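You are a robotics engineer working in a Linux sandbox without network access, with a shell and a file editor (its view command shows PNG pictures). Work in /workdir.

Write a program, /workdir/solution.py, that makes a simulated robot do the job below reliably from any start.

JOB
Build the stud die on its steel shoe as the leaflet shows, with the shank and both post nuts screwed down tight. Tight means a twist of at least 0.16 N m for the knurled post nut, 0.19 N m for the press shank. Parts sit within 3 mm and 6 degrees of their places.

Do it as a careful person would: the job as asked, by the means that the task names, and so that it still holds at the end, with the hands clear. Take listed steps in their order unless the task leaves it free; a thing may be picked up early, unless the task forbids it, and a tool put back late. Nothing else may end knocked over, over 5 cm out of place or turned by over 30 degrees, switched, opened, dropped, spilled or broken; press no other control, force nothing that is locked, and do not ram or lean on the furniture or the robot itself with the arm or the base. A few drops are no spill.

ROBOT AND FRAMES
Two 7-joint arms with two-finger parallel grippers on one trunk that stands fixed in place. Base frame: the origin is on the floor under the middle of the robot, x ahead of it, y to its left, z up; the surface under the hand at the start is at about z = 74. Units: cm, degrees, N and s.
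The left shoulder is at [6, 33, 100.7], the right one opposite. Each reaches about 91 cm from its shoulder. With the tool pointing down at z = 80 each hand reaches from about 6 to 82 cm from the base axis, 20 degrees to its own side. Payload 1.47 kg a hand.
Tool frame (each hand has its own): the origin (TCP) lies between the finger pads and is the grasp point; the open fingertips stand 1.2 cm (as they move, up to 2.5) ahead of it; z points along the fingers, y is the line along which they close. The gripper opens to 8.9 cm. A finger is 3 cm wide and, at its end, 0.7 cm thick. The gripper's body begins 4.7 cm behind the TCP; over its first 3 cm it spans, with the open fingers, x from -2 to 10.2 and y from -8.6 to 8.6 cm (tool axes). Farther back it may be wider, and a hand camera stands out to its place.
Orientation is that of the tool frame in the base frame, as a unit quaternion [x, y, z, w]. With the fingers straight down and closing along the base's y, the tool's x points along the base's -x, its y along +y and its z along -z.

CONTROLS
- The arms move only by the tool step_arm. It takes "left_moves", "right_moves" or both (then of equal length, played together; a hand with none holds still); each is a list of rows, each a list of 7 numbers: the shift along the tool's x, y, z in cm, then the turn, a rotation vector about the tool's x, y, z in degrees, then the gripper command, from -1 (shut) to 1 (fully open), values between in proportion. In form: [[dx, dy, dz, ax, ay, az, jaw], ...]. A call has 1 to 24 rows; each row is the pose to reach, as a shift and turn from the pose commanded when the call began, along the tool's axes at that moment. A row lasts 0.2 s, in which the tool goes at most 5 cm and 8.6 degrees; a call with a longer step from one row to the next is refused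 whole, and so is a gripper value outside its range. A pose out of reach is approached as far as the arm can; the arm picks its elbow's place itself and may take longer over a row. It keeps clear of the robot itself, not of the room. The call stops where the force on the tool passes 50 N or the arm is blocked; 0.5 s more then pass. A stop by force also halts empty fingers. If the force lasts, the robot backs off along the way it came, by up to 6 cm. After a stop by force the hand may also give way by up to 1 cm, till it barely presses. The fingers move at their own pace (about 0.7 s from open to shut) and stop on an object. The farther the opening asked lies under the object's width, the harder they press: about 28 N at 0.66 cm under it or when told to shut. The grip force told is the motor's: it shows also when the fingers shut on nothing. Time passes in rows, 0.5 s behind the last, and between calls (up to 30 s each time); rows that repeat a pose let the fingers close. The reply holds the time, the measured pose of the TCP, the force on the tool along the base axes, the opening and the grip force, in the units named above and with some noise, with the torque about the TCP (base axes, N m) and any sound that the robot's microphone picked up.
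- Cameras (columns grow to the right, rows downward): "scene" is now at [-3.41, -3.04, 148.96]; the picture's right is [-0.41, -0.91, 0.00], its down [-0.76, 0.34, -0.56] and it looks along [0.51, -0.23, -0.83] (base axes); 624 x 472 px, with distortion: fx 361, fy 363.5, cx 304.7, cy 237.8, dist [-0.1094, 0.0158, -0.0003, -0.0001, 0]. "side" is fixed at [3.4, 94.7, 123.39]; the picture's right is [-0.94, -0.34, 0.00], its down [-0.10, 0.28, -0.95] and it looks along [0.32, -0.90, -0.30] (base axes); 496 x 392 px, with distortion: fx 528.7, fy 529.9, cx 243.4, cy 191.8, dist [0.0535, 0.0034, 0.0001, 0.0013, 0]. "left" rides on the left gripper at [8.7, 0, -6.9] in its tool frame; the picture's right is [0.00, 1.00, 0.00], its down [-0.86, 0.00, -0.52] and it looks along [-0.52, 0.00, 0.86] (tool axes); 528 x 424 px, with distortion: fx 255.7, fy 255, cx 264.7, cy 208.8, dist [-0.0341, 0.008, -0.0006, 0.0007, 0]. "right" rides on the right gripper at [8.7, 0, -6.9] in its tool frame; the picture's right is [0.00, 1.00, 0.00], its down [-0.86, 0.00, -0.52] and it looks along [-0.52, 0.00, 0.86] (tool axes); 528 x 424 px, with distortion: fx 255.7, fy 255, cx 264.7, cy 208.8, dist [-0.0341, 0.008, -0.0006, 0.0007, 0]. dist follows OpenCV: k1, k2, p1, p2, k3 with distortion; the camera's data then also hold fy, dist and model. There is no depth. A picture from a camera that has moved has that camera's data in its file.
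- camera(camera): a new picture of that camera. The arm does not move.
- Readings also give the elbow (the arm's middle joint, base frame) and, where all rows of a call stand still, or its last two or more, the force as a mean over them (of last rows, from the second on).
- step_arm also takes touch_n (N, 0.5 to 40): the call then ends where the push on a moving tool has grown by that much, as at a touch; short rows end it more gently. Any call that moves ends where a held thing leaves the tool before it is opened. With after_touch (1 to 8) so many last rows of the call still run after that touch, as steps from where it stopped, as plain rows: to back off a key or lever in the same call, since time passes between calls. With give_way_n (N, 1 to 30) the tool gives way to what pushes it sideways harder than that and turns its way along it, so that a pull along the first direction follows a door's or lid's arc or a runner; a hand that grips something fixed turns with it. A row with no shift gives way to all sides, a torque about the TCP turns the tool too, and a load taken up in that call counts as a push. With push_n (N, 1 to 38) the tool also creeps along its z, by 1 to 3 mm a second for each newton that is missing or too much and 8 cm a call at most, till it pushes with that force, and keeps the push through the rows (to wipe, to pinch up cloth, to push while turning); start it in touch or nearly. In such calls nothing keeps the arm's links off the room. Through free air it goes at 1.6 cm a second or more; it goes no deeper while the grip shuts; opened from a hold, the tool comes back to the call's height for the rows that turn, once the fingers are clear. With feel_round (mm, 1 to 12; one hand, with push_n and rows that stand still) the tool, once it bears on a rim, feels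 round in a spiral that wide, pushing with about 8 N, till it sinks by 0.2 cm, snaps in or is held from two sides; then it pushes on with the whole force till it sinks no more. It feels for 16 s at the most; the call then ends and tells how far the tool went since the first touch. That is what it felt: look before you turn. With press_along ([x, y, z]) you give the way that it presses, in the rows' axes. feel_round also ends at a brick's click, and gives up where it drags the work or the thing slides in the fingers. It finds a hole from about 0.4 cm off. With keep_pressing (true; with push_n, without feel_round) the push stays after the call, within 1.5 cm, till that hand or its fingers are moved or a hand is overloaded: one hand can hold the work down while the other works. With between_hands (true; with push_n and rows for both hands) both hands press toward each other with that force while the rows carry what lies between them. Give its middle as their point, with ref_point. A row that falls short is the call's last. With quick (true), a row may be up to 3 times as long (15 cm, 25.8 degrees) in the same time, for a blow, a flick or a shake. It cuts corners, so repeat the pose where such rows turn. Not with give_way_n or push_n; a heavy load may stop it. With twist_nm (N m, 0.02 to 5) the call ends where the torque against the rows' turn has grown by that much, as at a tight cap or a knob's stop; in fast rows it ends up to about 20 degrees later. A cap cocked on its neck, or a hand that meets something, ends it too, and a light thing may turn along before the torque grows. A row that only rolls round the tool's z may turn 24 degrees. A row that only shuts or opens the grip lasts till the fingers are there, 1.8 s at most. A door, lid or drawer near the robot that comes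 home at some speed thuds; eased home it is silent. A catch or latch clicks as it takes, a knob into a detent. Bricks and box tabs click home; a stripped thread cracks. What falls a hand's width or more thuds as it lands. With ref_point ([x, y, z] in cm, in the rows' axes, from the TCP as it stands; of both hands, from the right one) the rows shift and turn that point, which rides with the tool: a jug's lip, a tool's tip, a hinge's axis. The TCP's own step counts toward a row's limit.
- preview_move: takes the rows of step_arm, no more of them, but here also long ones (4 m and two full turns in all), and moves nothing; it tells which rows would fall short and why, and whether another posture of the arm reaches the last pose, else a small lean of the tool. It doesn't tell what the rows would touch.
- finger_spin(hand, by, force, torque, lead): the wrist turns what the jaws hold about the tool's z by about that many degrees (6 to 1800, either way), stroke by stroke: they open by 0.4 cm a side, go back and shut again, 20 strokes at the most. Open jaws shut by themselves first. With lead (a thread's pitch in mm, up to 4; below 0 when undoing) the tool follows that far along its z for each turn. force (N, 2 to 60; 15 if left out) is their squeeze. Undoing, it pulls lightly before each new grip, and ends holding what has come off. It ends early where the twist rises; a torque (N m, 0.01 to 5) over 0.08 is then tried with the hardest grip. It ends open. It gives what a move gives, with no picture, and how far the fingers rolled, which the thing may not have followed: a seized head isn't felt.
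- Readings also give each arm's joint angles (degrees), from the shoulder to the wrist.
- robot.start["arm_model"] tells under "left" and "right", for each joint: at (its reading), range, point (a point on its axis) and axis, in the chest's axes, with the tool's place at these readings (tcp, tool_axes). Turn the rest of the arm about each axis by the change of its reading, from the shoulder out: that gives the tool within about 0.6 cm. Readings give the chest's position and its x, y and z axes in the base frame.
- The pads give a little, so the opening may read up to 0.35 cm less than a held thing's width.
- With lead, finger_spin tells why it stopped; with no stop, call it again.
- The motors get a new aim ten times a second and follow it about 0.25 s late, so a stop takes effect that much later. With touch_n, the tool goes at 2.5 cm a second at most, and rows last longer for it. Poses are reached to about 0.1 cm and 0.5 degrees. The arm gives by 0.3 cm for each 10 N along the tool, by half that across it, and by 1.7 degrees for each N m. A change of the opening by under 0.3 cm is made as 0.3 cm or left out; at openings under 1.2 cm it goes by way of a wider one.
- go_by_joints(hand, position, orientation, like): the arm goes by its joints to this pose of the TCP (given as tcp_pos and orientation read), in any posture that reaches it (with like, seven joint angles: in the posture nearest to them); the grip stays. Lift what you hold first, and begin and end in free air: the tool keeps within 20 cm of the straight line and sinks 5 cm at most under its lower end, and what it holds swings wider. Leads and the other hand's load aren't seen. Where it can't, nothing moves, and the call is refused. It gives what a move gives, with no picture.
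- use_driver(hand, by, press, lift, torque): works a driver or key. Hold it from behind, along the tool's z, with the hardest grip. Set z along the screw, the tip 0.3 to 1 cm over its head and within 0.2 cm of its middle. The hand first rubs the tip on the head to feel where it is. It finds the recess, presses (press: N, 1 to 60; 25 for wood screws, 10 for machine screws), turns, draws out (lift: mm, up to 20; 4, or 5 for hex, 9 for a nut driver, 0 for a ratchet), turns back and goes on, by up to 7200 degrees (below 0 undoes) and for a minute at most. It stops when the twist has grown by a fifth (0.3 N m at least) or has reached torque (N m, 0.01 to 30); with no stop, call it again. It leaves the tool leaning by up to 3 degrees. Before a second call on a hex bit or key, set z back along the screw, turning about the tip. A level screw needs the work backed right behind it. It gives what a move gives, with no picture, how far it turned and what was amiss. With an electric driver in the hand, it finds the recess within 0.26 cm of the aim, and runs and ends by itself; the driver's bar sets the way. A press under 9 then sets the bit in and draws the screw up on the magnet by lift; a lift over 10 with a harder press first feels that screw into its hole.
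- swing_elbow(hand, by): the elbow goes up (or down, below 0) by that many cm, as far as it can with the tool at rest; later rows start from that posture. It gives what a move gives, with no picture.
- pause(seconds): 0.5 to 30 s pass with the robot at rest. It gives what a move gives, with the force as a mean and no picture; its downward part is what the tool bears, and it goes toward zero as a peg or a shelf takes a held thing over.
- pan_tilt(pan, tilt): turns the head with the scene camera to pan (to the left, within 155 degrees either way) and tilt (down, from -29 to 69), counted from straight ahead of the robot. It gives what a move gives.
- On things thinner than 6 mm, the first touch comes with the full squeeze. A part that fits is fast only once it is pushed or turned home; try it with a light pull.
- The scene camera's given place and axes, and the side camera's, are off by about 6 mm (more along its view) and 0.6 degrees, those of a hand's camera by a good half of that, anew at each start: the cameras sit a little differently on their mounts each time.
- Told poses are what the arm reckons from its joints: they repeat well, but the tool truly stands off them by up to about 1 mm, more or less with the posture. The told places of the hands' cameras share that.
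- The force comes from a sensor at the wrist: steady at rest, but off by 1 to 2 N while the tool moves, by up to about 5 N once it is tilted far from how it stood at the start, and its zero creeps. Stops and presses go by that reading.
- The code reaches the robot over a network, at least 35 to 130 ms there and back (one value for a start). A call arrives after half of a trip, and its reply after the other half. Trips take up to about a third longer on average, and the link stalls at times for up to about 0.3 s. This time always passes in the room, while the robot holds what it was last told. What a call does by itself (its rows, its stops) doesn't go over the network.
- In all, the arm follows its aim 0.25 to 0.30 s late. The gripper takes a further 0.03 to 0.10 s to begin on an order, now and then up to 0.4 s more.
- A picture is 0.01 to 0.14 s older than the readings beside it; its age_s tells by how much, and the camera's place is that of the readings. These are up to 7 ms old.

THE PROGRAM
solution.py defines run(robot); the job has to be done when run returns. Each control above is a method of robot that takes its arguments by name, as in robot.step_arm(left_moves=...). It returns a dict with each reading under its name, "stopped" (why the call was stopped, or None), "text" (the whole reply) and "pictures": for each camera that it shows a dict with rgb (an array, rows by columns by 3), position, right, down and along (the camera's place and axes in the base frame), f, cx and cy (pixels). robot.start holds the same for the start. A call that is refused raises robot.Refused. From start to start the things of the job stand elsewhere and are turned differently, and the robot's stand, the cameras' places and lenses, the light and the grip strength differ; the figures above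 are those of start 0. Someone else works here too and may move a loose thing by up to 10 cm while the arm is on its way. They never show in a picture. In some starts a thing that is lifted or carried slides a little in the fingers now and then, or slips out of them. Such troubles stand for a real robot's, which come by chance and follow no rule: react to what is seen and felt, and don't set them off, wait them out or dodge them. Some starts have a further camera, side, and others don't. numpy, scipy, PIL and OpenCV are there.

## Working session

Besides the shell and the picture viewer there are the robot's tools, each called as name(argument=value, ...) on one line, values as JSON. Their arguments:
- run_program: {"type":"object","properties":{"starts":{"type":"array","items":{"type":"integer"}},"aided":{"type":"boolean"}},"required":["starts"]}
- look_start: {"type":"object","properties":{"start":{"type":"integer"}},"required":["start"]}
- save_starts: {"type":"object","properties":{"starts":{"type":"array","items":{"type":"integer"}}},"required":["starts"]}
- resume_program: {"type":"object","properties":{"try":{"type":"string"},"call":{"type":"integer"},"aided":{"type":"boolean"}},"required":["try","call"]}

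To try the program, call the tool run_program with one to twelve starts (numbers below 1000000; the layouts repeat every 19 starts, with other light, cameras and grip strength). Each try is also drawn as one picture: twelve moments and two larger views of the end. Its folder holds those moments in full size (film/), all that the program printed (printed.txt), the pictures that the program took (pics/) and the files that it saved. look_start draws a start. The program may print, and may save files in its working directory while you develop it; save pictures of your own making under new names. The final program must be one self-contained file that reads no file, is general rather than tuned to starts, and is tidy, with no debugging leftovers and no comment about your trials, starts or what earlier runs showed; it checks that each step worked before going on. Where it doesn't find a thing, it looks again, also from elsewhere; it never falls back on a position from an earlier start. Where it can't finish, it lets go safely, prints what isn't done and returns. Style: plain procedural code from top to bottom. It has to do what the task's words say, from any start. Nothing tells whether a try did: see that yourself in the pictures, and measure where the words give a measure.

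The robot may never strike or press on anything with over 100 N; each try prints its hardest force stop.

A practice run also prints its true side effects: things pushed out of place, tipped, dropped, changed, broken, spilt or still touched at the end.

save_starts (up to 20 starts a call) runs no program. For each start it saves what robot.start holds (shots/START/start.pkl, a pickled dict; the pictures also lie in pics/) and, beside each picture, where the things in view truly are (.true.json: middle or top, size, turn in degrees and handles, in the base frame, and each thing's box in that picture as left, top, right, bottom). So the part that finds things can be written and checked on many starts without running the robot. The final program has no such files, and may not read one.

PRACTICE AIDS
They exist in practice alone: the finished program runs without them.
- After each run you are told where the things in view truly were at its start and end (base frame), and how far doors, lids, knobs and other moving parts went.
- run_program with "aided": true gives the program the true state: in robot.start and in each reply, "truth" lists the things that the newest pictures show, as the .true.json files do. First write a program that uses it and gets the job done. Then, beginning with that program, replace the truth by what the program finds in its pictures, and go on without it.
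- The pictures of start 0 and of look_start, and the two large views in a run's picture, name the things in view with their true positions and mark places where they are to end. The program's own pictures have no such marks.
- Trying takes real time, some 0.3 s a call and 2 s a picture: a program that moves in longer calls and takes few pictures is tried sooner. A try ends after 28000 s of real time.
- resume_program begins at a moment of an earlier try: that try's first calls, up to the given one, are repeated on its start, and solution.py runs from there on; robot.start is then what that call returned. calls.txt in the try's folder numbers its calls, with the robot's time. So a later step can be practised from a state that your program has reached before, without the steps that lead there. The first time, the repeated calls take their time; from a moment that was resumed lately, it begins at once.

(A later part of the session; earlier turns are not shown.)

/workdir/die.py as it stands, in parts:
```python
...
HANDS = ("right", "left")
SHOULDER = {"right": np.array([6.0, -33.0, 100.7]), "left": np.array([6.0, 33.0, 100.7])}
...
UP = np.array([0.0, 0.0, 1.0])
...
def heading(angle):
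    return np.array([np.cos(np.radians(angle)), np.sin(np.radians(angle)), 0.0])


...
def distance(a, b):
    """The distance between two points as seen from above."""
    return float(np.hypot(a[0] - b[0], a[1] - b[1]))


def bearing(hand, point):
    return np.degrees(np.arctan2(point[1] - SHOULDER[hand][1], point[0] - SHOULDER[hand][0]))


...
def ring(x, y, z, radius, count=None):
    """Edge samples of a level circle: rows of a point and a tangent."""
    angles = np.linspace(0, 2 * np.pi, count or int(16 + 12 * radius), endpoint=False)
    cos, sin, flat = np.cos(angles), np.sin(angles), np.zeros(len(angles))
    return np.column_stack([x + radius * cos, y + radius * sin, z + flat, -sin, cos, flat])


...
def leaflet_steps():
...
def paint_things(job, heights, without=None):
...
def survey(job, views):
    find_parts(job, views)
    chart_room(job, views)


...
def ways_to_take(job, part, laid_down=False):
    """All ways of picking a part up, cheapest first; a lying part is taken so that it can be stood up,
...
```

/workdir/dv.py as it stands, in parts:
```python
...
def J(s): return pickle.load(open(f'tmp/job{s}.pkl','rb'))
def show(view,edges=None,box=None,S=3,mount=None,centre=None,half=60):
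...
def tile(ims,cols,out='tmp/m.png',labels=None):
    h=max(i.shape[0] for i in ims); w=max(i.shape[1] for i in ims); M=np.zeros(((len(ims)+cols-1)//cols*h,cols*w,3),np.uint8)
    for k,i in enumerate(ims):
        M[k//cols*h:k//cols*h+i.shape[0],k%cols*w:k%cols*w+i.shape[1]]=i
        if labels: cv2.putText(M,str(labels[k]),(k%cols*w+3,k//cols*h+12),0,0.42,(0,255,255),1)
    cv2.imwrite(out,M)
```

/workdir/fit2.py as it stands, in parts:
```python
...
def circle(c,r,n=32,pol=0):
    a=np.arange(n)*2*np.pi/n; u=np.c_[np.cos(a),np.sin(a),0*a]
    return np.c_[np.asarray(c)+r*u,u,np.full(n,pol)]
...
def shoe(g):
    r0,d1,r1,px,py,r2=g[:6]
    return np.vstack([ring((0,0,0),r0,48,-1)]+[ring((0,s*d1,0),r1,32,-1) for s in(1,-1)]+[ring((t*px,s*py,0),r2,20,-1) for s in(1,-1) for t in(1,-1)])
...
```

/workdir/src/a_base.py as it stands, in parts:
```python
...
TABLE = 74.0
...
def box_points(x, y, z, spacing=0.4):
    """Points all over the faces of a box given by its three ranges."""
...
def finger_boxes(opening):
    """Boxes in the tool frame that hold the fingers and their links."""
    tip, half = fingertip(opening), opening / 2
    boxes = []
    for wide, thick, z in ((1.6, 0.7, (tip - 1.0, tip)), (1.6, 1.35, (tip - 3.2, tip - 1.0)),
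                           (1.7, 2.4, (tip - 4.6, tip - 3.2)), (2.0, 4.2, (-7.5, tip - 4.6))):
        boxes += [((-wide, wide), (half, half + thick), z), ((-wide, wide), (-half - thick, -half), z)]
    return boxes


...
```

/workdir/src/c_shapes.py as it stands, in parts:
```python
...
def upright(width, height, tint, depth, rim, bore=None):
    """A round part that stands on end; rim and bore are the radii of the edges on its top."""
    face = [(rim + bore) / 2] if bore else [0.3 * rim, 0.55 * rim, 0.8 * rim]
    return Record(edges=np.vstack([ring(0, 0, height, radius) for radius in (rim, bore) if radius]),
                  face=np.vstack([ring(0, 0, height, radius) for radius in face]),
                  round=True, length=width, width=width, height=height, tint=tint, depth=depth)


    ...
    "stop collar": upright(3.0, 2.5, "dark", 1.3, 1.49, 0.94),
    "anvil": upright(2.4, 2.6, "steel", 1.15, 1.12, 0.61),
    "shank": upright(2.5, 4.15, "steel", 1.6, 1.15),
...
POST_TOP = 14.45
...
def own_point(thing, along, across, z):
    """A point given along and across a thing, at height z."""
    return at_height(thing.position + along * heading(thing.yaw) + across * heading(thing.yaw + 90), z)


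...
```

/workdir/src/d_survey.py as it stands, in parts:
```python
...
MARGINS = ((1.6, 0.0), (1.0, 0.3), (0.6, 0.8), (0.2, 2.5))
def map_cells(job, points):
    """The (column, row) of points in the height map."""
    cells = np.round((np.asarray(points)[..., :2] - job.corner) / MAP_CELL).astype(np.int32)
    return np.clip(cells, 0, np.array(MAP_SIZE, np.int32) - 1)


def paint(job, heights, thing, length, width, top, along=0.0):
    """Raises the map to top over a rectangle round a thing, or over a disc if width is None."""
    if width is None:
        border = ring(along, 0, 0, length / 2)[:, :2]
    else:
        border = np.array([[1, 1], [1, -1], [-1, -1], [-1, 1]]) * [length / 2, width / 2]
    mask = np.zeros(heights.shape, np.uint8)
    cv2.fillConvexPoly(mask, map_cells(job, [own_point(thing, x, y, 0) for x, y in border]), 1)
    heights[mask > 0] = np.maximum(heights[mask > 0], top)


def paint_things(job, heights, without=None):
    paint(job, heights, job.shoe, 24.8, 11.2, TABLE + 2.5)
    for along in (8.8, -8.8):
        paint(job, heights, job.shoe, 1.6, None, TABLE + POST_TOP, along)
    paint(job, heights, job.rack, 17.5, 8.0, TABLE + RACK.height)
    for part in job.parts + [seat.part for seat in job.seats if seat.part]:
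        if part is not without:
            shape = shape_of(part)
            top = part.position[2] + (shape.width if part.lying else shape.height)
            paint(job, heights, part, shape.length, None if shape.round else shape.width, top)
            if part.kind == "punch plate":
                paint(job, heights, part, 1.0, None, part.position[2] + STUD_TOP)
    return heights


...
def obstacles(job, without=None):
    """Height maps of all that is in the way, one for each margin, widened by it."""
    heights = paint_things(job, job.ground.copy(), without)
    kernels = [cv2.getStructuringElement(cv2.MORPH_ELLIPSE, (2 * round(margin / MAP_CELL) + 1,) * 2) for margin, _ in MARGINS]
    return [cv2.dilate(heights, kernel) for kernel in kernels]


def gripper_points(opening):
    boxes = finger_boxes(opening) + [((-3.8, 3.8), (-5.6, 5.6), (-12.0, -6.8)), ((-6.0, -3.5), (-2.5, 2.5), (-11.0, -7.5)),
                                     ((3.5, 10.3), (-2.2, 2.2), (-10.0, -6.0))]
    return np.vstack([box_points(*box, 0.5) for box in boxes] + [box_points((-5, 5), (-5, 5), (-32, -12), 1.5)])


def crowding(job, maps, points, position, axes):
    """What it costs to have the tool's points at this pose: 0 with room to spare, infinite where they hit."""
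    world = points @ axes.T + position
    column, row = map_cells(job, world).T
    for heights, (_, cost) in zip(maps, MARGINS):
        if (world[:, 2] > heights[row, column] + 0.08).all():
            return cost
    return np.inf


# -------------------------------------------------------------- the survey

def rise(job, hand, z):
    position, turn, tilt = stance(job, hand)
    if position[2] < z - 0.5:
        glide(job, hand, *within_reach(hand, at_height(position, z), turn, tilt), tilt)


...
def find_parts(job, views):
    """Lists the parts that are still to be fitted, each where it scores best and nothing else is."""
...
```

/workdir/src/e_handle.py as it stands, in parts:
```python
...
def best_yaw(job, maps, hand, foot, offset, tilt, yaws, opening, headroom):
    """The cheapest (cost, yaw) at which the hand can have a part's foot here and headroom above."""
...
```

```bash
cd /workdir && cat src/e_handle.py; cat rec.py dv.py t10.py
```

```text
# ---------------------------------------------------------------- planning

HOVER = 7.0
TILTS = (0, 10, 20, 30)
LYING_TILT = 50


def grip_on(part, tilt):
    """How a tool with this tilt takes a part.

    offset is the part's foot in the tool frame and lean the tool's tilt at which the part is upright.
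    """
    shape, axes = SHAPES[part.kind], tool_axes(0, tilt)
    corner = 1.6 * np.sin(np.radians(tilt))
    if part.lying:
        tips = np.array([0.55 * shape.height, 0, max(0.2 + corner - shape.width / 2, 0.3)])
    else:
        tips = np.array([0, 0, max(shape.height - shape.depth, 0.2 + corner)])
    return Record(part=part, tilt=tilt, lean=tilt - 90 * part.lying, twist=0.0,
                  offset=np.array([0, 0, fingertip(shape.width)]) - axes.T @ tips)


def foot_of(part):
    """The middle of the face that a part stands on, or would stand on."""
    if not part.lying:
        return part.position
    shape = SHAPES[part.kind]
    return part.position + shape.width / 2 * UP - shape.height / 2 * heading(part.yaw)


def best_yaw(job, maps, hand, foot, offset, tilt, yaws, opening, headroom):
    """The cheapest (cost, yaw) at which the hand can have a part's foot here and headroom above."""
    points, best = gripper_points(opening), (np.inf, 0.0)
    for yaw in yaws:
        axes = tool_axes(yaw, tilt)
        position = foot - axes @ offset
        turn = abs(wrist_turn(hand, position, yaw))
        if turn < 150 and all(reaches(hand, position + lift * UP, yaw, tilt) for lift in (0, headroom)):
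            best = min(best, (crowding(job, maps, points, position, axes) + 0.6 * (turn / 150) ** 2, float(yaw)))
    return best


def yaws_for(shape, yaw):
    return np.arange(0, 360, 10.0) if shape.round else (yaw, yaw + 180.0)


def ways_to_take(job, part, laid_down=False):
    """All ways of picking a part up, cheapest first; a lying part is taken so that it can be stood up,
    unless it is only to be laid down elsewhere."""
    maps, shape, ways = obstacles(job, part), SHAPES[part.kind], []
    standing_up = part.lying and not laid_down
    for hand in HANDS:
        for tilt in (LYING_TILT,) if standing_up else TILTS:
            grip = grip_on(part, tilt)
            yaws = (part.yaw,) if standing_up else yaws_for(shape_of(part), part.yaw)
            for gap, squeeze_cost in ((1.3, 0.0), (0.7, 1.0)):
                cost, yaw = best_yaw(job, maps, hand, foot_of(part), grip.offset, tilt, yaws, shape.width + gap, HOVER)
                if cost < np.inf:
                    ways.append(Record(cost=cost + squeeze_cost + 0.08 * tilt + 0.6 * (hand == "left"),
                                       hand=hand, yaw=yaw, gap=gap, grip=grip))
    return sorted(ways, key=lambda way: way.cost)


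def base_of(job, seat, hand):
    """The thing that a seat belongs to, as this hand reckons its place."""
    if seat.base == "plate":
        return next(other.part for other in job.seats if other.kind == "punch plate")
    return job.shoe_for[hand]


def lowest_foot(seat, grip):
    """How low the part's foot can be taken before the fingers, or the palm on a post, would touch."""
    shape, axes = SHAPES[seat.kind], tool_axes(0, grip.lean)
    tcp_above_foot = -(axes @ grip.offset)[2]
    tips_above_foot = tcp_above_foot + axes[2, 2] * fingertip(shape.width) - 1.6 * abs(axes[2, 0])
    floor = TABLE + {"punch": 10.8, "headed dowel": 12.8}.get(seat.kind, 2.5)
    lowest = max(seat.foot, floor + 0.12 - tips_above_foot)
    return max(lowest, TABLE + POST_TOP - 6.0 - tcp_above_foot) if seat.base == "posts" else lowest


def way_to_seat(job, seat, way):
    """The cheapest (cost, yaw) for putting a part that is taken this way on its seat."""
    shape, grip, base = SHAPES[seat.kind], way.grip, base_of(job, seat, way.hand)
    if grip.part.lying or grip.lean and seat.kind in ("shank", "post nut"):
        return np.inf, 0.0
    foot = own_point(base, seat.along, seat.across, lowest_foot(seat, grip))
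    maps = obstacles(job, grip.part)
    if seat.base == "posts" and shape.round:
        column, row = map_cells(job, foot)
        for heights in maps:
            heights[row - 14:row + 15, column - 14:column + 15] = seat.foot
    return best_yaw(job, maps, way.hand, foot, grip.offset, grip.lean, yaws_for(shape, base.yaw),
                    shape.width + 0.7, seat.mouth + 2.0 - foot[2])


def free_spots(job, part, near):
    """Places on the table with room round them, the best first."""
    clear = (obstacles(job, part)[-1] < TABLE + 0.1).astype(np.uint8)
    room = cv2.distanceTransform(clear, cv2.DIST_L2, 5) * MAP_CELL - shape_of(part).length / 2
    rows, columns = (10 * index for index in np.nonzero(((room > 2.5) & job.tabletop)[::10, ::10]))
    spots = np.column_stack([job.corner + MAP_CELL * np.column_stack([columns, rows]), np.full(len(rows), TABLE)])
    costs = np.linalg.norm(spots - at_height(near, TABLE), axis=1) - 5 * np.minimum(room[rows, columns], 6.0)
    return [spot for spot in spots[np.argsort(costs)] if 30 < distance(spot, SHOULDER["right"]) < 63]


def way_to_table(job, way):
    """A free (spot, yaw) where a part that is taken this way can be stood within the right hand's reach."""
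    grip, part = way.grip, way.grip.part
    maps, shape = obstacles(job, part), SHAPES[part.kind]
    for spot in free_spots(job, part, (part.position + job.shoe.position) / 2)[:120]:
        cost, yaw = best_yaw(job, maps, way.hand, spot, grip.offset, grip.lean, np.arange(0, 360, 15.0), shape.width + 1.3, HOVER)
        if cost < 0.5:
            return spot, yaw
    return None


# ---------------------------------------------------------------- handling

def load_points(job, hand):
    """Points on the gripper and on what it holds, in the tool frame."""
    points, grip = gripper_points(max(opening_of(job, hand), job.opening[hand])), job.held
    if grip is None:
        return points
    shape = SHAPES[grip.part.kind]
    load = box_points((-shape.length / 2, shape.length / 2), (-shape.width / 2, shape.width / 2), (-1.0, shape.height), 0.8)
    return np.vstack([points, load @ tool_axes(0, grip.lean) + grip.offset])


def travel(job, hand, position, yaw, tilt):
    """Takes the tool over everything in the way, no higher than is needed."""
    maps, points = obstacles(job, job.held and job.held.part), load_points(job, hand)
    start, goal = stance(job, hand), (np.array(position, float), wrist_turn(hand, position, yaw), tilt)
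    for z in [*np.arange(min(start[0][2], goal[0][2]) + 0.5, HIGH + 3, 1.5), HIGH + 3]:
        above = [(within_reach(hand, at_height(place, max(z, place[2])), turn, lean)[0], turn, lean)
                 for place, turn, lean in (start, goal)]
        if all(crowding(job, maps[:1], points, place - 0.4 * UP, axes) == 0 for place, axes in straight_line(hand, *above, 1.5)):
            break
    corners = [start, *above, goal]
    poses = []
    for first, second in zip(corners, corners[1:]):
        line = straight_line(hand, first, second, 4.0)
        if np.linalg.norm(second[0] - first[0]) > 0.01 or first[1:] != second[1:]:
            poses += line + line[-1:]
    if follow(job, hand, poses + poses[-1:]):
        raise Trouble("the %s arm was stopped on its way: %s" % (hand, job.reading["stopped"]))


def settle(job, hand, position, yaw, tilt):
    """Brings the tool to a pose close by, and corrects what is left over."""
    for _ in range(3):
        glide(job, hand, position, yaw, tilt, 1.5)
        print("   settle", np.round(tcp(job, hand) - position, 2), round(wrap(attitude(job, hand)[1] - yaw), 2), round(attitude(job, hand)[2] - tilt, 2))  # DEV
        if distance(tcp(job, hand), position) < 0.035:
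            break


def lower(job, hand, position, yaw, tilt, force, stride=0.2):
    """Lowers the tool to a position, or until it touches something; tells whether it did."""
    goal = np.array(position, float), wrist_turn(hand, position, yaw), tilt
    poses = straight_line(hand, stance(job, hand), goal, stride)
    return follow(job, hand, poses + poses[-1:], touch_n=force)


def set_jaws(job, hand, opening):
    job.opening[hand] = opening
    follow(job, hand, [(tcp(job, hand), attitude(job, hand)[0])] * 3)


def lift(job, hand, by):
    _, yaw, tilt = attitude(job, hand)
    glide(job, hand, tcp(job, hand) + by * UP, yaw, tilt, 2.0)


def check_held(job, hand):
    part = job.held.part
    if not -0.45 < opening_of(job, hand) - SHAPES[part.kind].width < 0.25:
        job.held = None
        raise Trouble("the %s is not in the fingers" % part.kind)


def measure(views, thing, edges, spread, reaches=(3, 2, 1.5)):
    """Refines a standing thing's place and yaw by its edges; gives the share of them that is seen."""
    def model(numbers, view):
        return placed(edges, at_height(numbers, thing.position[2]), turned([0, 0, numbers[2]])), None

    numbers, support = fit_edges(views, model, [*thing.position[:2], thing.yaw], [spread, spread, 6 * spread], reaches)
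    if support > 0.35:
        thing.position, thing.yaw = at_height(numbers, thing.position[2]), numbers[2]
    return support


def sight(view, part, span):
    """Looks for a part within span of where it should be; gives the find with its score."""
    shape = shape_of(part)
    yaws = (0.0,) if shape.round else part.yaw + np.arange(-9, 9.1, 1.5)
    found = search([view], shape, part.position, span, 0.06, yaws, part.position[2])[0]
    found.support = measure([view], found, shape.edges, 0.1)
    return found


def closed_end(view, part):
    """The direction from a lying shank's bore to its closed end: the groove lies nearer to the bore."""
    steps = np.arange(-0.8, 0.81, 0.04)
    across = np.arange(-0.7, 0.71, 0.1)
    points = np.array([own_point(part, x, y, TABLE + 1.25 + np.sqrt(1.25 ** 2 - y * y)) for x in steps for y in across])
    pixels = project(view, points).reshape(len(steps), len(across), 2).astype(np.float32)
    light = cv2.remap(view.layers, pixels, None, cv2.INTER_LINEAR)[..., :3].mean((1, 2))
    groove = steps[np.argmin(np.convolve(light - light.max(), np.ones(9), "same"))]
    print("   groove", round(groove, 2))  # DEV
    return part.yaw + (180.0 if groove > 0 else 0.0)


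def take(job, way):
    """Looks at a part from close by, grips it and lifts it."""
    hand, grip, part = way.hand, way.grip, way.grip.part
    call_on(job, hand)
    job.opening[hand] = SHAPES[part.kind].width + way.gap
    yaw = way.yaw
    travel(job, hand, foot_of(part) - tool_axes(yaw, grip.tilt) @ grip.offset + HOVER * UP, yaw, grip.tilt)
    found = sight(look(job, hand), part, 1.0)
    print("  sight", part.kind, hand, grip.tilt, round(yaw), round(way.cost, 1), round(found.score, 2), round(found.support, 2), np.round(found.position - part.position, 2)[:2], round(found.yaw - part.yaw, 1))  # DEV
    if found.score < 0.45:
        raise Trouble("the %s is not where it was" % part.kind)
    if not shape_of(part).round:
        yaw += found.yaw - part.yaw
    part.position, part.yaw = found.position, found.yaw
    position = foot_of(part) - tool_axes(yaw, grip.tilt) @ grip.offset
    glide(job, hand, position + (SHAPES[part.kind].depth + 0.8) * UP, yaw, grip.tilt, 2.5)
    if lower(job, hand, position, yaw, grip.tilt, 4.0, 0.4) and tcp(job, hand)[2] > position[2] + 0.25:
        lift(job, hand, 3.0)
        raise Trouble("the fingers met something beside the %s" % part.kind)
    axes = tool_axes(yaw, grip.tilt)
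    grip.offset = axes.T @ (foot_of(part) - tcp(job, hand)) * [1, 0, 1]
    set_jaws(job, hand, 0.0)
    print("  grip", opening_of(job, hand), np.round(grip.offset, 2), job.reading[hand + "_ft_force"], job.reading[hand + "_joint angles"])  # DEV
    job.held = grip
    check_held(job, hand)
    lift(job, hand, 3.0)
    check_held(job, hand)


def measure_held(job, view):
    """Corrects the grip by how the held part is seen to sit in the fingers."""
    grip = job.held
    shape = SHAPES[grip.part.kind]

    def model(numbers, _):
        axes = view.axes @ tool_axes(0, grip.lean).T @ turned([0, 0, numbers[3]])
        return placed(shape.edges, view.position + view.axes @ numbers[:3], axes), None

    numbers, support = fit_edges([view], model, [*grip.offset, 0], [0.1, 0.04, 0.05, 0.3], (5, 3, 2, 1.5))
    print("  held", np.round(numbers[:3] - grip.offset, 2), round(numbers[3], 2), round(support, 2))  # DEV
    if support > 0.5:
        grip.offset, grip.twist = numbers[:3], 0.0 if shape.round else numbers[3]


def let_go(job, hand, gap=0.7):
    set_jaws(job, hand, SHAPES[job.held.part.kind].width + gap)
    job.held = None


def stand_on_table(job, hand, spot, yaw):
    """Stands the held part on a free spot."""
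    grip = job.held
    position = spot - tool_axes(yaw, grip.lean) @ grip.offset
    travel(job, hand, position + 2.5 * UP, yaw, grip.lean)
    check_held(job, hand)
    touched = lower(job, hand, position - 0.4 * UP, yaw, grip.lean, 2.5)
    print("  stood", touched, np.round(tcp(job, hand) - position, 2))  # DEV
    let_go(job, hand, 1.3)
    grip.part.position, grip.part.yaw, grip.part.lying = spot, yaw, False
    lift(job, hand, HOVER)


def feel_home(job, hand, seat, position, yaw):
    """Lowers the held part, with the tool at position when it is home, into or onto its seat."""
    grip = job.held
    screwed = seat.kind in ("shank", "post nut")
    mouth, lowest = seat.mouth - seat.foot, lowest_foot(seat, grip) - seat.foot
    shifts = [np.zeros(3)] + [radius * heading(yaw + angle) for radius in (0.07, 0.14, 0.22) for angle in range(0, 360, 60)]
    for shift in shifts:
        aim = position + shift
        settle(job, hand, aim + (mouth + 0.35) * UP, yaw, grip.lean)
        check_held(job, hand)
        unloaded = np.array(job.reading[hand + "_ft_force"])
        for force in (3.0, 5.0, 7.0):
            touched = lower(job, hand, aim + (lowest if lowest > 0 else -0.3) * UP, yaw, grip.lean, force,
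                            0.15 if mouth < 2.5 else 0.25)
            left = tcp(job, hand)[2] - position[2]
            push = np.array(job.reading[hand + "_ft_force"]) - unloaded
            print("  lower", touched, round(left, 2), "of", round(mouth, 2), round(lowest, 2), np.round(tcp(job, hand) - aim, 2)[:2], np.round(push, 1))  # DEV
            if screwed or left < lowest + 0.22:
                return
            if left > mouth - 0.3:
                break
            aim = at_height(tcp(job, hand) + 0.015 * push, aim[2])
        lift(job, hand, mouth + 0.35 - left)
    raise Trouble("the %s does not go home" % seat.kind)


def screw_down(job, hand, seat):
    for _ in range(7):
        job.reading = job.robot.finger_spin(hand=hand, by=1080, force=15, torque=0.3, lead=1.5)
        print("  spin", job.reading["stopped"], job.reading["fingers rolled"], tcp(job, hand), job.reading[hand + "_ft_force"])  # DEV
        if job.reading["stopped"]:
            break
    job.opening[hand] = opening_of(job, hand)
    job.held = None


def fit_part(job, hand, seat, yaw):
    """Carries the held part to its seat, puts it home and looks whether it is there."""
    grip, base, shape = job.held, base_of(job, seat, hand), SHAPES[seat.kind]
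    part = grip.part
    hover = own_point(base, seat.along, seat.across, seat.mouth + 2.0)
    travel(job, hand, hover - tool_axes(yaw, grip.lean) @ grip.offset, yaw, grip.lean)
    check_held(job, hand)
    view = look(job, hand)
    view.tag = "hover", seat, Record(**vars(grip))  # DEV
    measure_held(job, view)
    if seat.base != "posts":
        load = box_points((-shape.length / 2, shape.length / 2), (-shape.width / 2, shape.width / 2), (0, shape.height), 30)
        load = (load @ tool_axes(0, grip.lean) + grip.offset) @ view.axes.T + view.position
        cv2.fillConvexPoly(view.free, cv2.convexHull(project(view, load).astype(np.int32)), 0)
        before, base = base, Record(position=base.position, yaw=base.yaw)
        support = measure([view], base, POCKETS if seat.base == "pockets" else SHAPES["punch plate"].edges, 0.05)
        print("  base", np.round(base.position - before.position, 2)[:2], round(base.yaw - before.yaw, 2), round(support, 2))  # DEV
    if not shape.round:
        yaw += wrap(2 * (base.yaw - yaw - grip.twist)) / 2
    foot = own_point(base, seat.along, seat.across, seat.foot)
    feel_home(job, hand, seat, foot - tool_axes(yaw, grip.lean) @ grip.offset, yaw)
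    if seat.kind in ("shank", "post nut"):
        screw_down(job, hand, seat)
    else:
        let_go(job, hand)
    job.parts.remove(part)
    part.position, part.yaw, seat.part = foot, base.yaw, part
    lift(job, hand, max(6.0, TABLE + POST_TOP + 3.0 - tcp(job, hand)[2] if seat.base == "posts" else 0))
    found = sight(look(job, hand), part, 0.8)
    print("  check", round(found.score, 2), round(found.support, 2), np.round(turned([0, 0, -yaw]) @ (found.position - foot), 2)[:2], round(found.yaw - part.yaw, 1))  # DEV
    if not shape.round:
        part.position, part.yaw = found.position, found.yaw


def advance(job, seat):
    """Makes one move toward filling a seat: a part goes home, or is stood where it can be taken better."""
    parts = [part for part in job.parts if part.kind == seat.kind]
    if not parts:
        raise Trouble("no %s was found" % seat.kind)
    for part in parts:
        if part.lying and not hasattr(part, "read"):
            way = ways_to_take(job, part, True)[0]
            call_on(job, way.hand)
            job.opening[way.hand] = 4.0
            travel(job, way.hand, part.position + 11.0 * UP, way.yaw, 20)
            view = look(job, way.hand)
            found = sight(view, part, 1.0)
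            part.position, part.yaw, part.read = found.position, found.yaw, True
            part.yaw = closed_end(view, part)
    ways = sorted([way for part in parts for way in ways_to_take(job, part)], key=lambda way: way.cost)
    direct, tried = [], {}
    for way in ways:
        key = way.hand, way.grip.tilt
        if key not in tried:
            tried[key] = way_to_seat(job, seat, way)
            direct.append((way.cost + tried[key][0], tried[key][1], way))
    cost, yaw, way = min(direct, key=lambda option: option[0], default=(np.inf, 0, None))
    if cost < np.inf:
        take(job, way)
        fit_part(job, way.hand, seat, yaw)
        return
    for way in ways:
        place = way_to_table(job, way)
        if place:
            take(job, way)
            stand_on_table(job, way.hand, *place)
            return
    raise Trouble("there is no way to take the %s" % seat.kind)


def run(robot):
    job = Record(robot=robot, reading=robot.start, working="right", held=None, seats=leaflet_steps(), parts=[], shoe_for={},
                 opening={hand: OPEN for hand in HANDS}, mount={hand: np.zeros(6) for hand in HANDS},
                 wood={hand: np.log([0.7, 0.5, 0.3]) for hand in HANDS})
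    globals()["JOB"] = job  # DEV
    job.shoe = find_shoe(job)
    views = []
    for hand in HANDS:
        calibrate(job, hand)
        views += sweep(job, hand)
    job.shoe = job.shoe_for["right"]
    job.corner = job.shoe.position[:2] - (55, 75)
    survey(job, views)
    for seat in job.seats:
        print(seat.kind, job.reading["time"], "call", len(robot.log) - 1)  # DEV
        for _ in range(4):
            advance(job, seat)
            if seat.part:
                break
    park(job, job.working)
import pickle, cv2, numpy as np, traceback
def pack(r):
    r=dict(r); r['pictures']={k:{**p,'rgb':cv2.imencode('.png',p['rgb'])[1]} for k,p in (r.get('pictures') or {}).items()}; return r
def unpack(r):
    r=dict(r); r['pictures']={k:{**p,'rgb':cv2.imdecode(p['rgb'],1)} for k,p in r['pictures'].items()}; return r
class Refused(Exception): pass
class End(BaseException): pass
class Tape:
    """records calls to a live robot; first replays `old` (a log) for `upto` calls"""
    def __init__(s,robot=None,old=None,upto=None):
        s.robot=robot; s.old=pickle.load(open(old,'rb')) if old else None
        s.upto=0 if not old else (len(s.old)-1 if upto is None else upto)
        s.log=[s.old[0]] if old else [('start',{},pack(robot.start))]
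        s.start=unpack(s.log[0][2]); s.Refused=robot.Refused if robot else Refused
    def __getattr__(s,name):
        def call(**kw):
            n=len(s.log)
            if n<=s.upto:
                nm,k,r=s.old[n]
                if nm!=name: raise End(f'replay diverged at call {n}: {nm} vs {name}')
                s.log.append(s.old[n])
                if isinstance(r,str): raise s.Refused(r)
                return unpack(r)
            if s.robot is None: raise End('end of tape')
            try: r=getattr(s.robot,name)(**kw)
            except s.Refused as e: s.log.append((name,kw,str(e))); raise
            s.log.append((name,kw,pack(r))); return r
        return call
def play(robot,fn,old=None,upto=None):
    t=Tape(robot,old,upto)
    try: fn(t)
    except Exception: traceback.print_exc(file=__import__('sys').stdout)
    finally: pickle.dump(t.log,open('log.pkl','wb'))
import pickle,numpy as np,cv2
from die import *
np.set_printoptions(suppress=True,linewidth=200,precision=3)
def J(s): return pickle.load(open(f'tmp/job{s}.pkl','rb'))
def show(view,edges=None,box=None,S=3,mount=None,centre=None,half=60):
    im=(np.clip(view.image*1.25,0,1)**0.65*255).astype(np.uint8)[:,:,::-1]
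    if centre is not None:
        u=project(view,np.array([centre],float))[0].astype(int); box=(u[0]-half,u[1]-half,u[0]+half,u[1]+half)
    x0,y0,x1,y1=box or (0,0,528,424)
    im=cv2.warpAffine(np.ascontiguousarray(im),np.array([[S,0,(.5-x0)*S-.5],[0,S,(.5-y0)*S-.5]]),(int((x1-x0)*S),int((y1-y0)*S)),flags=cv2.INTER_CUBIC)
    if edges is not None:
        for u in project(view,edges[:,:3],mount):
            if np.abs(u).max()<3000: cv2.circle(im,tuple(np.round((u-[x0,y0]+.5)*S-.5).astype(int).tolist()),1,(0,255,0),-1)
    return im
def tile(ims,cols,out='tmp/m.png',labels=None):
    h=max(i.shape[0] for i in ims); w=max(i.shape[1] for i in ims); M=np.zeros(((len(ims)+cols-1)//cols*h,cols*w,3),np.uint8)
    for k,i in enumerate(ims):
        M[k//cols*h:k//cols*h+i.shape[0],k%cols*w:k%cols*w+i.shape[1]]=i
        if labels: cv2.putText(M,str(labels[k]),(k%cols*w+3,k//cols*h+12),0,0.42,(0,255,255),1)
    cv2.imwrite(out,M)
from dv import *
import die,time,sys
for s in range(19,38):
    j=J(s); t=time.time(); j.seats=leaflet_steps(); j.corner=j.shoe.position[:2]-(55,75); j.shoe_for={h:j.shoe for h in HANDS}; j.held=None
    print(s,end=' '); survey(j,j.views); o=[]
    if s in (28,): cv2.imwrite('tmp/m.png',np.clip((paint_things(j,j.ground.copy())-72)*12,0,255).astype(np.uint8).T[::-1,::-1])
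    for seat in j.seats:
        for k in range(3):
            parts=[p for p in j.parts if p.kind==seat.kind]
            ways=sorted([w for p in parts for w in ways_to_take(j,p)],key=lambda w:w.cost); d=[];tr={}
            for w in ways:
                key=w.hand,w.grip.tilt
                if key not in tr: tr[key]=way_to_seat(j,seat,w); d.append((w.cost+tr[key][0],tr[key][1],w))
            c,y,w=min(d,key=lambda o:o[0],default=(np.inf,0,None))
            if c<np.inf:
                p=w.grip.part; j.parts.remove(p); p.position=own_point(j.shoe,seat.along,seat.across,seat.foot); p.yaw=j.shoe.yaw; seat.part=p
                if c>2 or w.hand=='left' or w.grip.tilt: o.append('%s:%s%d/%.0f'%(seat.kind.split()[-1][:4],w.hand[0],w.grip.tilt,c))
                break
            for w in ways:
                pl=way_to_table(j,w)
                if pl: p=w.grip.part; p.position=pl[0]; p.lying=False; o.append('STAGE %s:%s%d'%(seat.kind.split()[-1][:4],w.hand[0],w.grip.tilt)); break
            else: o.append('NOWAY '+seat.kind); break
    print('   ',' '.join(o),round(time.time()-t))
```

```bash
cd /workdir
python3 - <<'EOF'
import re
def sub(f,a,b):
    s=open(f).read(); assert s.count(a)==1,(f,a,s.count(a)); open(f,'w').write(s.replace(a,b))
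sub('src/a_base.py','''                           (1.7, 2.4, (tip - 4.6, tip - 3.2)), (2.0, 4.2, (-7.5, tip - 4.6))):''',
'''                           (1.7, 2.4, (tip - 4.6, tip - 3.2)), (1.7, 3.3, (tip - 5.6, tip - 4.6)),
                           (2.0, min(5.0, 8.7 - half), (-8.5, tip - 5.6))):''')
sub('src/d_survey.py','''    for along in (8.8, -8.8):
        paint(job, heights, job.shoe, 1.6, None, TABLE + POST_TOP, along)
''','')
sub('src/d_survey.py','''def paint(job, heights, thing, length, width, top, along=0.0):''','''def paint(job, heights, thing, length, width, top):''')
sub('src/d_survey.py','''ring(along, 0, 0, length / 2)''','''ring(0, 0, 0, length / 2)''')
s=open('src/d_survey.py').read()
i=s.index('def gripper_points'); k=s.index('# ----',i)
s=s[:i]+'''def gripper_points(opening):
    """Points all over the gripper, its camera and the wrist, in the tool frame."""
    boxes = finger_boxes(opening) + [((-2.1, 2.75), (-5.6, 5.6), (-8.7, -4.42)), ((-3.3, 3.3), (-5.6, 5.6), (-12.0, -8.7)),
                                     ((-5.6, -2.1), (-2.2, 2.2), (-11.0, -7.5)), ((7.4, 11.1), (-2.2, 2.2), (-10.0, -6.1)),
                                     ((3.3, 11.1), (-2.2, 2.2), (-12.0, -9.7))]
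    return np.vstack([box_points(*box, 0.5) for box in boxes] + [box_points((-5, 5), (-5, 5), (-32, -12), 1.5)])


def crowding(job, maps, points, position, axes):
    """What it costs to have the tool's points at this pose: 0 with room to spare, infinite where they hit."""
    world = points @ axes.T + position
    column, row = map_cells(job, world).T
    low = world[world[:, 2] < TABLE + POST_TOP + 0.08]
    radius = np.where(low[:, 2] > TABLE + POST_TOP - 1.05, 0.5, 0.8)
    gap = min(np.min(np.linalg.norm(low[:, :2] - own_point(job.shoe, along, 0, 0)[:2], axis=1) - radius, initial=9.0)
              for along in (8.8, -8.8))
    for heights, (margin, cost) in zip(maps, MARGINS):
        if gap > margin and (world[:, 2] > heights[row, column] + 0.08).all():
            return cost + 3.0 * max(1.2 - gap, 0.0)
    return np.inf


'''+s[k:]
open('src/d_survey.py','w').write(s)
sub('src/e_handle.py','''TABLE + POST_TOP - 6.0 - tcp_above_foot''','''TABLE + POST_TOP - 4.15 - tcp_above_foot''')
sub('src/e_handle.py','''    maps = obstacles(job, grip.part)
    if seat.base == "posts" and shape.round:
        column, row = map_cells(job, foot)
        for heights in maps:
            heights[row - 14:row + 15, column - 14:column + 15] = seat.foot
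    return best_yaw(job, maps, way.hand''','''    return best_yaw(job, obstacles(job, grip.part), way.hand''')
sub('src/c_shapes.py','''upright(2.4, 2.6, "steel", 1.15,''','''upright(2.4, 2.6, "steel", 1.0,''')
EOF
sh build.sh; cat t9.py | head -40; python3 t10.py 2>&1 | grep -v '^[0-9]* plate' | cut -c1-330
```

```text
from dv import *
import glob,json,time
def truth(s):
    T={}
    for f in glob.glob(f'shots/{s%19}/pics/*.true.json'):
        for t in json.load(open(f))['things']: T[(t['name'],tuple(t['centre']))]=t
    return list(T.values())
N={'punch plate':1,'keeper plate':1,'die spring':2,'bronze pilot':1,'stop collar':2,'anvil':2,'post nut':2,'shank':1,'nest pin':4,'punch':2,'headed dowel':2}
if __name__=='__main__':
  for s in range(19,38):
    j=J(s); T=truth(s); S=j.shoe.position; t0=time.time(); o=[]
    rack=search(j.views,RACK,S+[2,0,0],(26,52),.2,np.arange(0,180,3))[0]
    lf=search(j.views,LEAFLET,S+[17,0,0],(12,20),.2,np.arange(-130,-50,1.))[0]
    o.append('rack %.2f %s lf %.2f'%(rack.score,(rack.position-S)[:2].round(0),lf.score))
    for k,sh in SHAPES.items():
        inr=k in('nest pin','punch','headed dowel'); rnd=sh.length==sh.width
        f=search(j.views,sh,rack.position if inr else S+[3,0,0],(4,8) if inr else (24,52),.1 if rnd else .2,(0,) if rnd else np.arange(0,180,3 if sh.length>5 else 10),TABLE+.3*inr,count=N[k]+8)
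        tt=[t for t in T if t['name']==k]
        if len(tt)==N[k]:
            good=[g for g in f if min(distance(g.position,t['centre']) for t in tt)<.6]; bad=[g for g in f if min(distance(g.position,t['centre']) for t in tt)>(.6 if rnd else 8)]
            o.append('%s %s/%d'%(k.split()[-1][:3],'-' if len(good)<N[k] else int(100*good[N[k]-1].score),100*bad[0].score if bad else 0))
        else: o.append('%s %s'%(k.split()[-1][:3],','.join(str(int(100*g.score)) for g in f[:N[k]+1])))
    print(s,' '.join(o),round(time.time()-t0))
    anvi:r10/1 anvi:r10/1 pin:r20/3 pin:r0/4 pin:r20/3 pin:r0/3 coll:r10/2 NOWAY shank 25
    anvi:r10/1 anvi:r10/1 pilo:l0/1 pin:r20/3 pin:r0/4 pin:r20/3 pin:r0/3 punc:r10/1 NOWAY shank 23
    anvi:r10/1 anvi:r10/1 pin:r20/3 pin:r0/4 pin:r20/3 pin:r0/3 NOWAY shank 20
    anvi:l10/2 anvi:l10/2 pin:r0/3 pin:r0/4 pin:r20/3 pin:r10/4 coll:l0/1 NOWAY stop collar punc:r10/1 punc:r10/1 NOWAY shank 19
    anvi:r10/1 anvi:r10/1 pin:r20/3 pin:r0/4 pin:r20/3 pin:r0/3 coll:r10/2 punc:l0/1 NOWAY shank 22
    anvi:r10/1 anvi:r10/1 pin:r20/3 pin:r0/4 pin:r20/3 pin:r10/4 NOWAY stop collar punc:l0/1 punc:l10/1 dowe:r10/2 NOWAY shank 20
    anvi:r10/1 anvi:r30/8 pin:r20/3 pin:r0/4 pin:r20/3 pin:r0/3 punc:r10/1 NOWAY shank 21
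    anvi:r10/1 anvi:r30/3 pin:r20/3 pin:r0/4 pin:r20/3 pin:r20/3 coll:l0/1 coll:l0/1 punc:l0/1 punc:l0/1 dowe:l0/1 NOWAY shank 22
    anvi:r10/1 anvi:r10/1 pin:r20/3 pin:r0/4 pin:r20/3 pin:r0/3 plat:r0/3 NOWAY shank 23
    anvi:r10/1 anvi:l30/3 pilo:r10/2 pin:r20/3 STAGE pin:l0 pin:r0/3 pin:r20/3 STAGE pin:l0 pin:r0/3 coll:l20/4 spri:r30/3 punc:l10/2 punc:l20/2 dowe:l20/3 dowe:r30/2 NOWAY shank 20
    anvi:r10/1 anvi:r10/1 pilo:l10/2 pin:r20/3 pin:r0/4 pin:r20/3 pin:r0/3 NOWAY stop collar NOWAY shank 23
    anvi:r10/1 anvi:r10/2 pilo:r0/3 pin:r20/3 pin:r0/4 pin:r20/3 pin:r20/3 punc:l0/1 punc:l0/1 NOWAY shank 23
    anvi:r10/1 anvi:r10/1 pin:r20/3 pin:r0/4 pin:r20/3 pin:r0/3 punc:r10/1 NOWAY shank 22
    anvi:r10/1 anvi:r10/1 pin:r20/3 pin:r0/4 pin:r20/3 pin:r0/3 NOWAY shank 23
Traceback (most recent call last):
  File "/workdir/t10.py", line 13, in <module>
    if key not in tr: tr[key]=way_to_seat(j,seat,w); d.append((w.cost+tr[key][0],tr[key][1],w))
                              ~~~~~~~~~~~^^^^^^^^^^
  File "/workdir/die.py", line 732, in way_to_seat
    foot = own_point(base, seat.along, seat.across, lowest_foot(seat, grip))
  File "/workdir/die.py", line 434, in own_point
    return at_height(thing.position + along * heading(thing.yaw) + across * heading(thing.yaw + 90), z)
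                     ^^^^^^^^^^^^^^
AttributeError: 'NoneType' object has no attribute 'position'
```

```bash
cd /workdir && cat > t11.py <<'EOF'
from dv import *
import die,time,sys
ims=[]
for s in (22,24,29,33):
    j=J(s); j.seats=leaflet_steps(); j.corner=j.shoe.position[:2]-(55,75); j.shoe_for={h:j.shoe for h in HANDS}; j.held=None
    survey(j,j.views)
    H=paint_things(j,j.ground.copy())
    im=cv2.cvtColor(np.clip((H-72)*12,0,255).astype(np.uint8),cv2.COLOR_GRAY2BGR)
    for p in j.parts:
        if p.kind in('stop collar','punch plate'):
            w=ways_to_take(j,p); print(s,p.kind,p.position[:2].round(1),(p.position-j.shoe.position)[:2].round(1),round(p.yaw),[(x.hand,x.grip.tilt,round(x.cost,1)) for x in w[:2]],[round(distance(p.position,SHOULDER[h])) for h in HANDS])
            cv2.circle(im,tuple(map_cells(j,p.position).tolist()),12,(0,0,255) if not w else (0,255,0),1)
    ims.append(np.ascontiguousarray(im.transpose(1,0,2)[::-1,::-1][60:430,60:780]))
tile(ims,2)
EOF
python3 t11.py | grep -v '^plate'
```

```text
22 punch plate [ 41.4 -10.7] [-13.6   9.2] 102 [('right', 0, np.float64(0.1)), ('left', 0, np.float64(0.6))] [42, 56]
22 stop collar [73.5 12.3] [18.5 32.2] 0 [('left', 0, np.float64(0.6)), ('left', 10, np.float64(1.4))] [81, 71]
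22 stop collar [ 62.4 -10.5] [7.4 9.4] 0 [] [61, 71]
24 punch plate [ 43.7 -19.8] [-11.2  -4.8] 90 [('right', 0, np.float64(0.9)), ('right', 0, np.float64(1.4))] [40, 65]
24 stop collar [52.7  3.5] [-2.2 18.5] 0 [('right', 0, np.float64(0.0)), ('left', 0, np.float64(0.7))] [59, 55]
24 stop collar [80.2 16.5] [25.3 31.5] 0 [] [89, 76]
29 punch plate [ 37.  -25.8] [-13.   -0.8] 93 [('right', 0, np.float64(0.2)), ('left', 0, np.float64(0.6))] [32, 66]
29 stop collar [46.3 -9. ] [-3.7 16. ] 0 [('right', 0, np.float64(0.4)), ('left', 0, np.float64(1.0))] [47, 58]
29 stop collar [ 57.2 -19. ] [7.2 6. ] 0 [] [53, 73]
33 punch plate [ 29.8 -21.8] [-10.2   3.2] 78 [] [26, 60]
33 stop collar [28.8 12. ] [-11.2  37. ] 0 [('right', 0, np.float64(0.0)), ('left', 0, np.float64(0.6))] [50, 31]
33 stop collar [41.1 -9.1] [ 1.1 15.9] 0 [('right', 0, np.float64(2.1)), ('right', 20, np.float64(2.6))] [42, 55]
```

View /workdir/tmp/m.png

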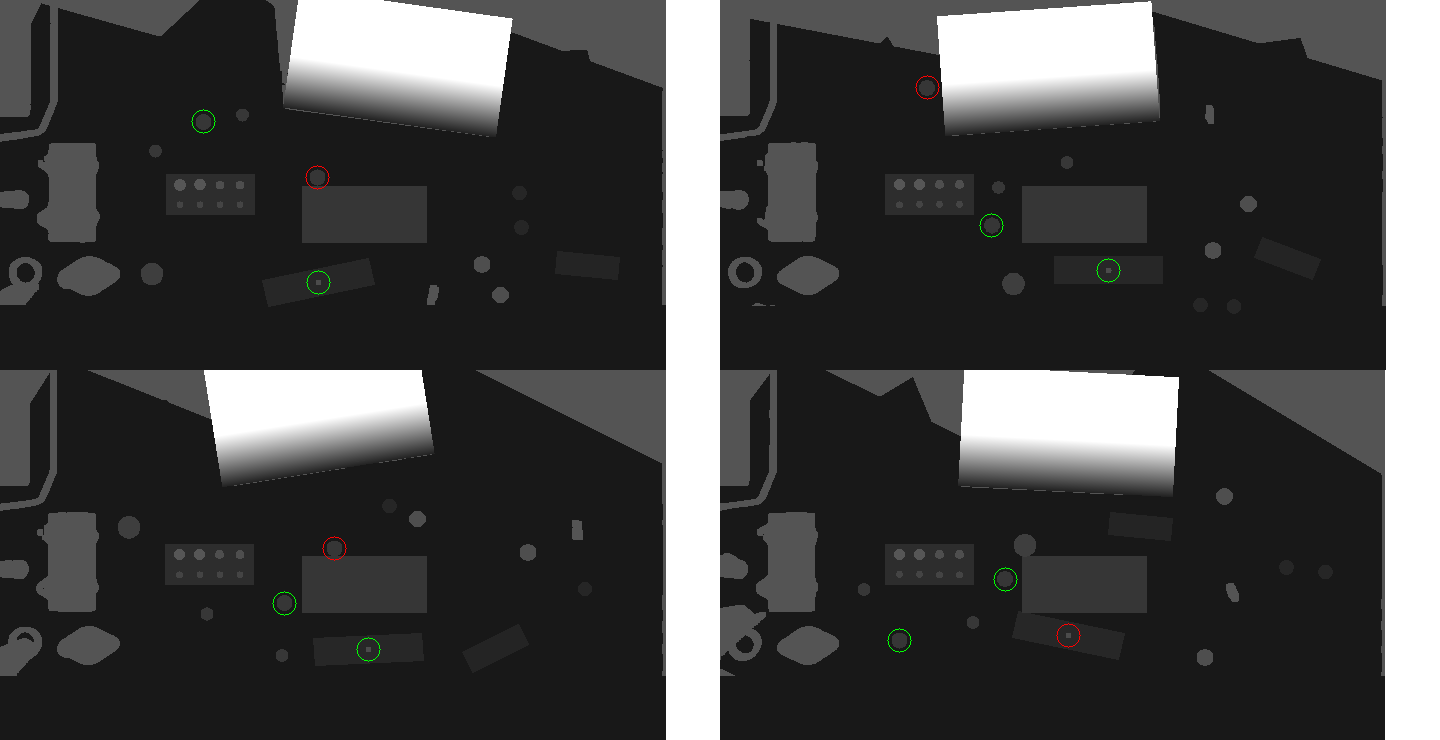

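```bash
cd /workdir && ls shots/5/pics; python3 - <<'EOF'
from dv import *
j=J(24)
ims=[show(v,centre=(79,12,78),half=90,S=3) for v in (j.views[5],j.views[6])]
import glob
for f in ('shots/5/pics/000_side.png','shots/5/pics/000_scene.png'):
    im=cv2.imread(f)
    if im is not None: ims.append(cv2.resize(im,(540,int(540*im.shape[0]/im.shape[1]))))
tile(ims,2)
EOF
```

```text
000_left.json
000_left.png
000_left.true.json
000_right.json
000_right.png
000_right.true.json
000_scene.json
000_scene.png
000_scene.true.json
000_side.json
000_side.png
000_side.true.json
```

View /workdir/tmp/m.png

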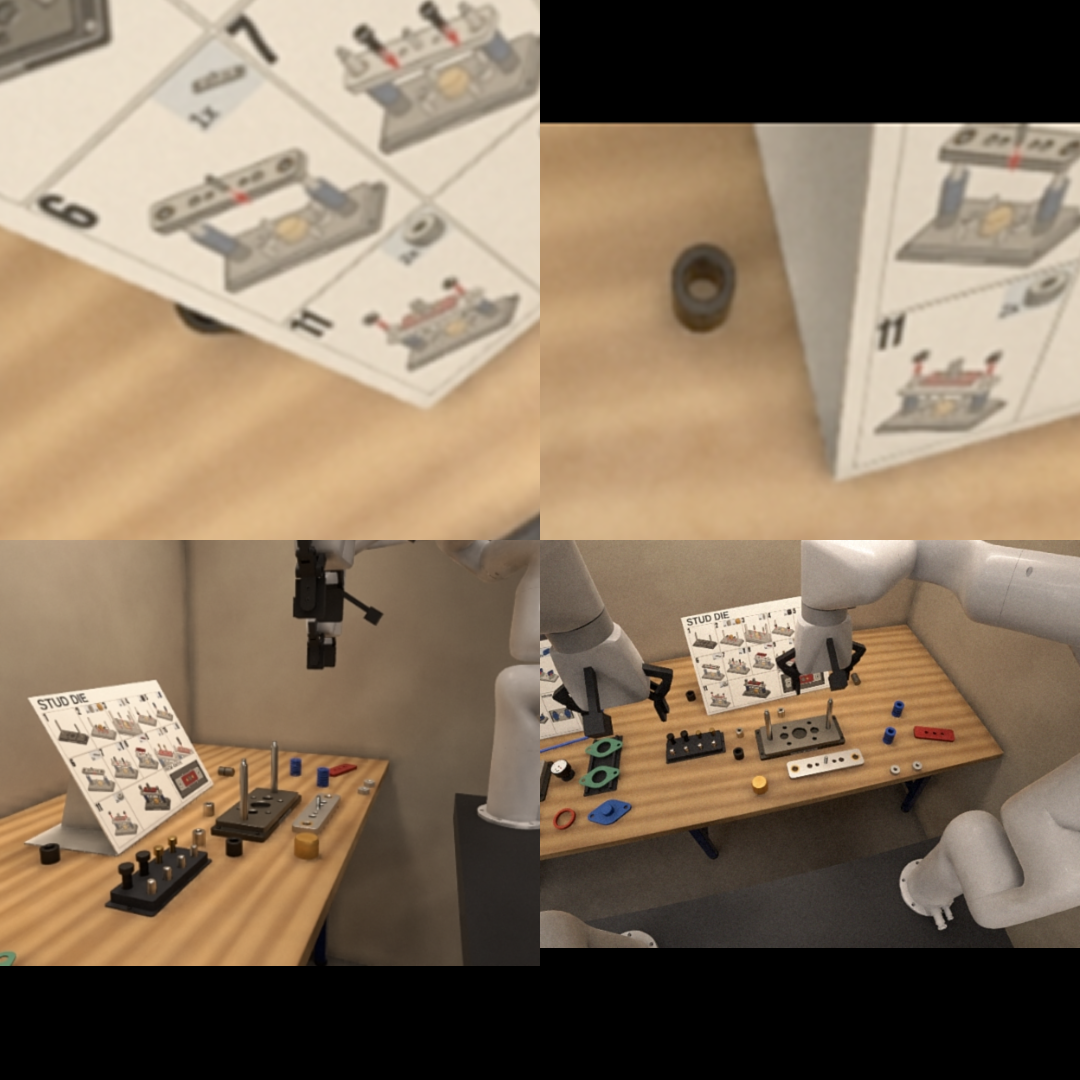

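```bash
cd /workdir && python3 - <<'EOF' | grep -v '^plate'
from dv import *
ims=[];lab=[]
for s in range(19,38,2):
    j=J(s); j.seats=leaflet_steps(); find_parts(j,j.views)
    p=[p for p in j.parts if p.kind=='shank'][0]
    vs=sorted(j.views,key=lambda v:distance(v.position+6*heading(bearing(v.hand,v.position)),p.position))[:2]
    for v in vs: ims.append(show(v,centre=p.position+UP,half=28,S=4)); lab.append(f'{s} {p.score:.2f}')
tile(ims,6,labels=lab)
EOF
```

```text
(no output)
```

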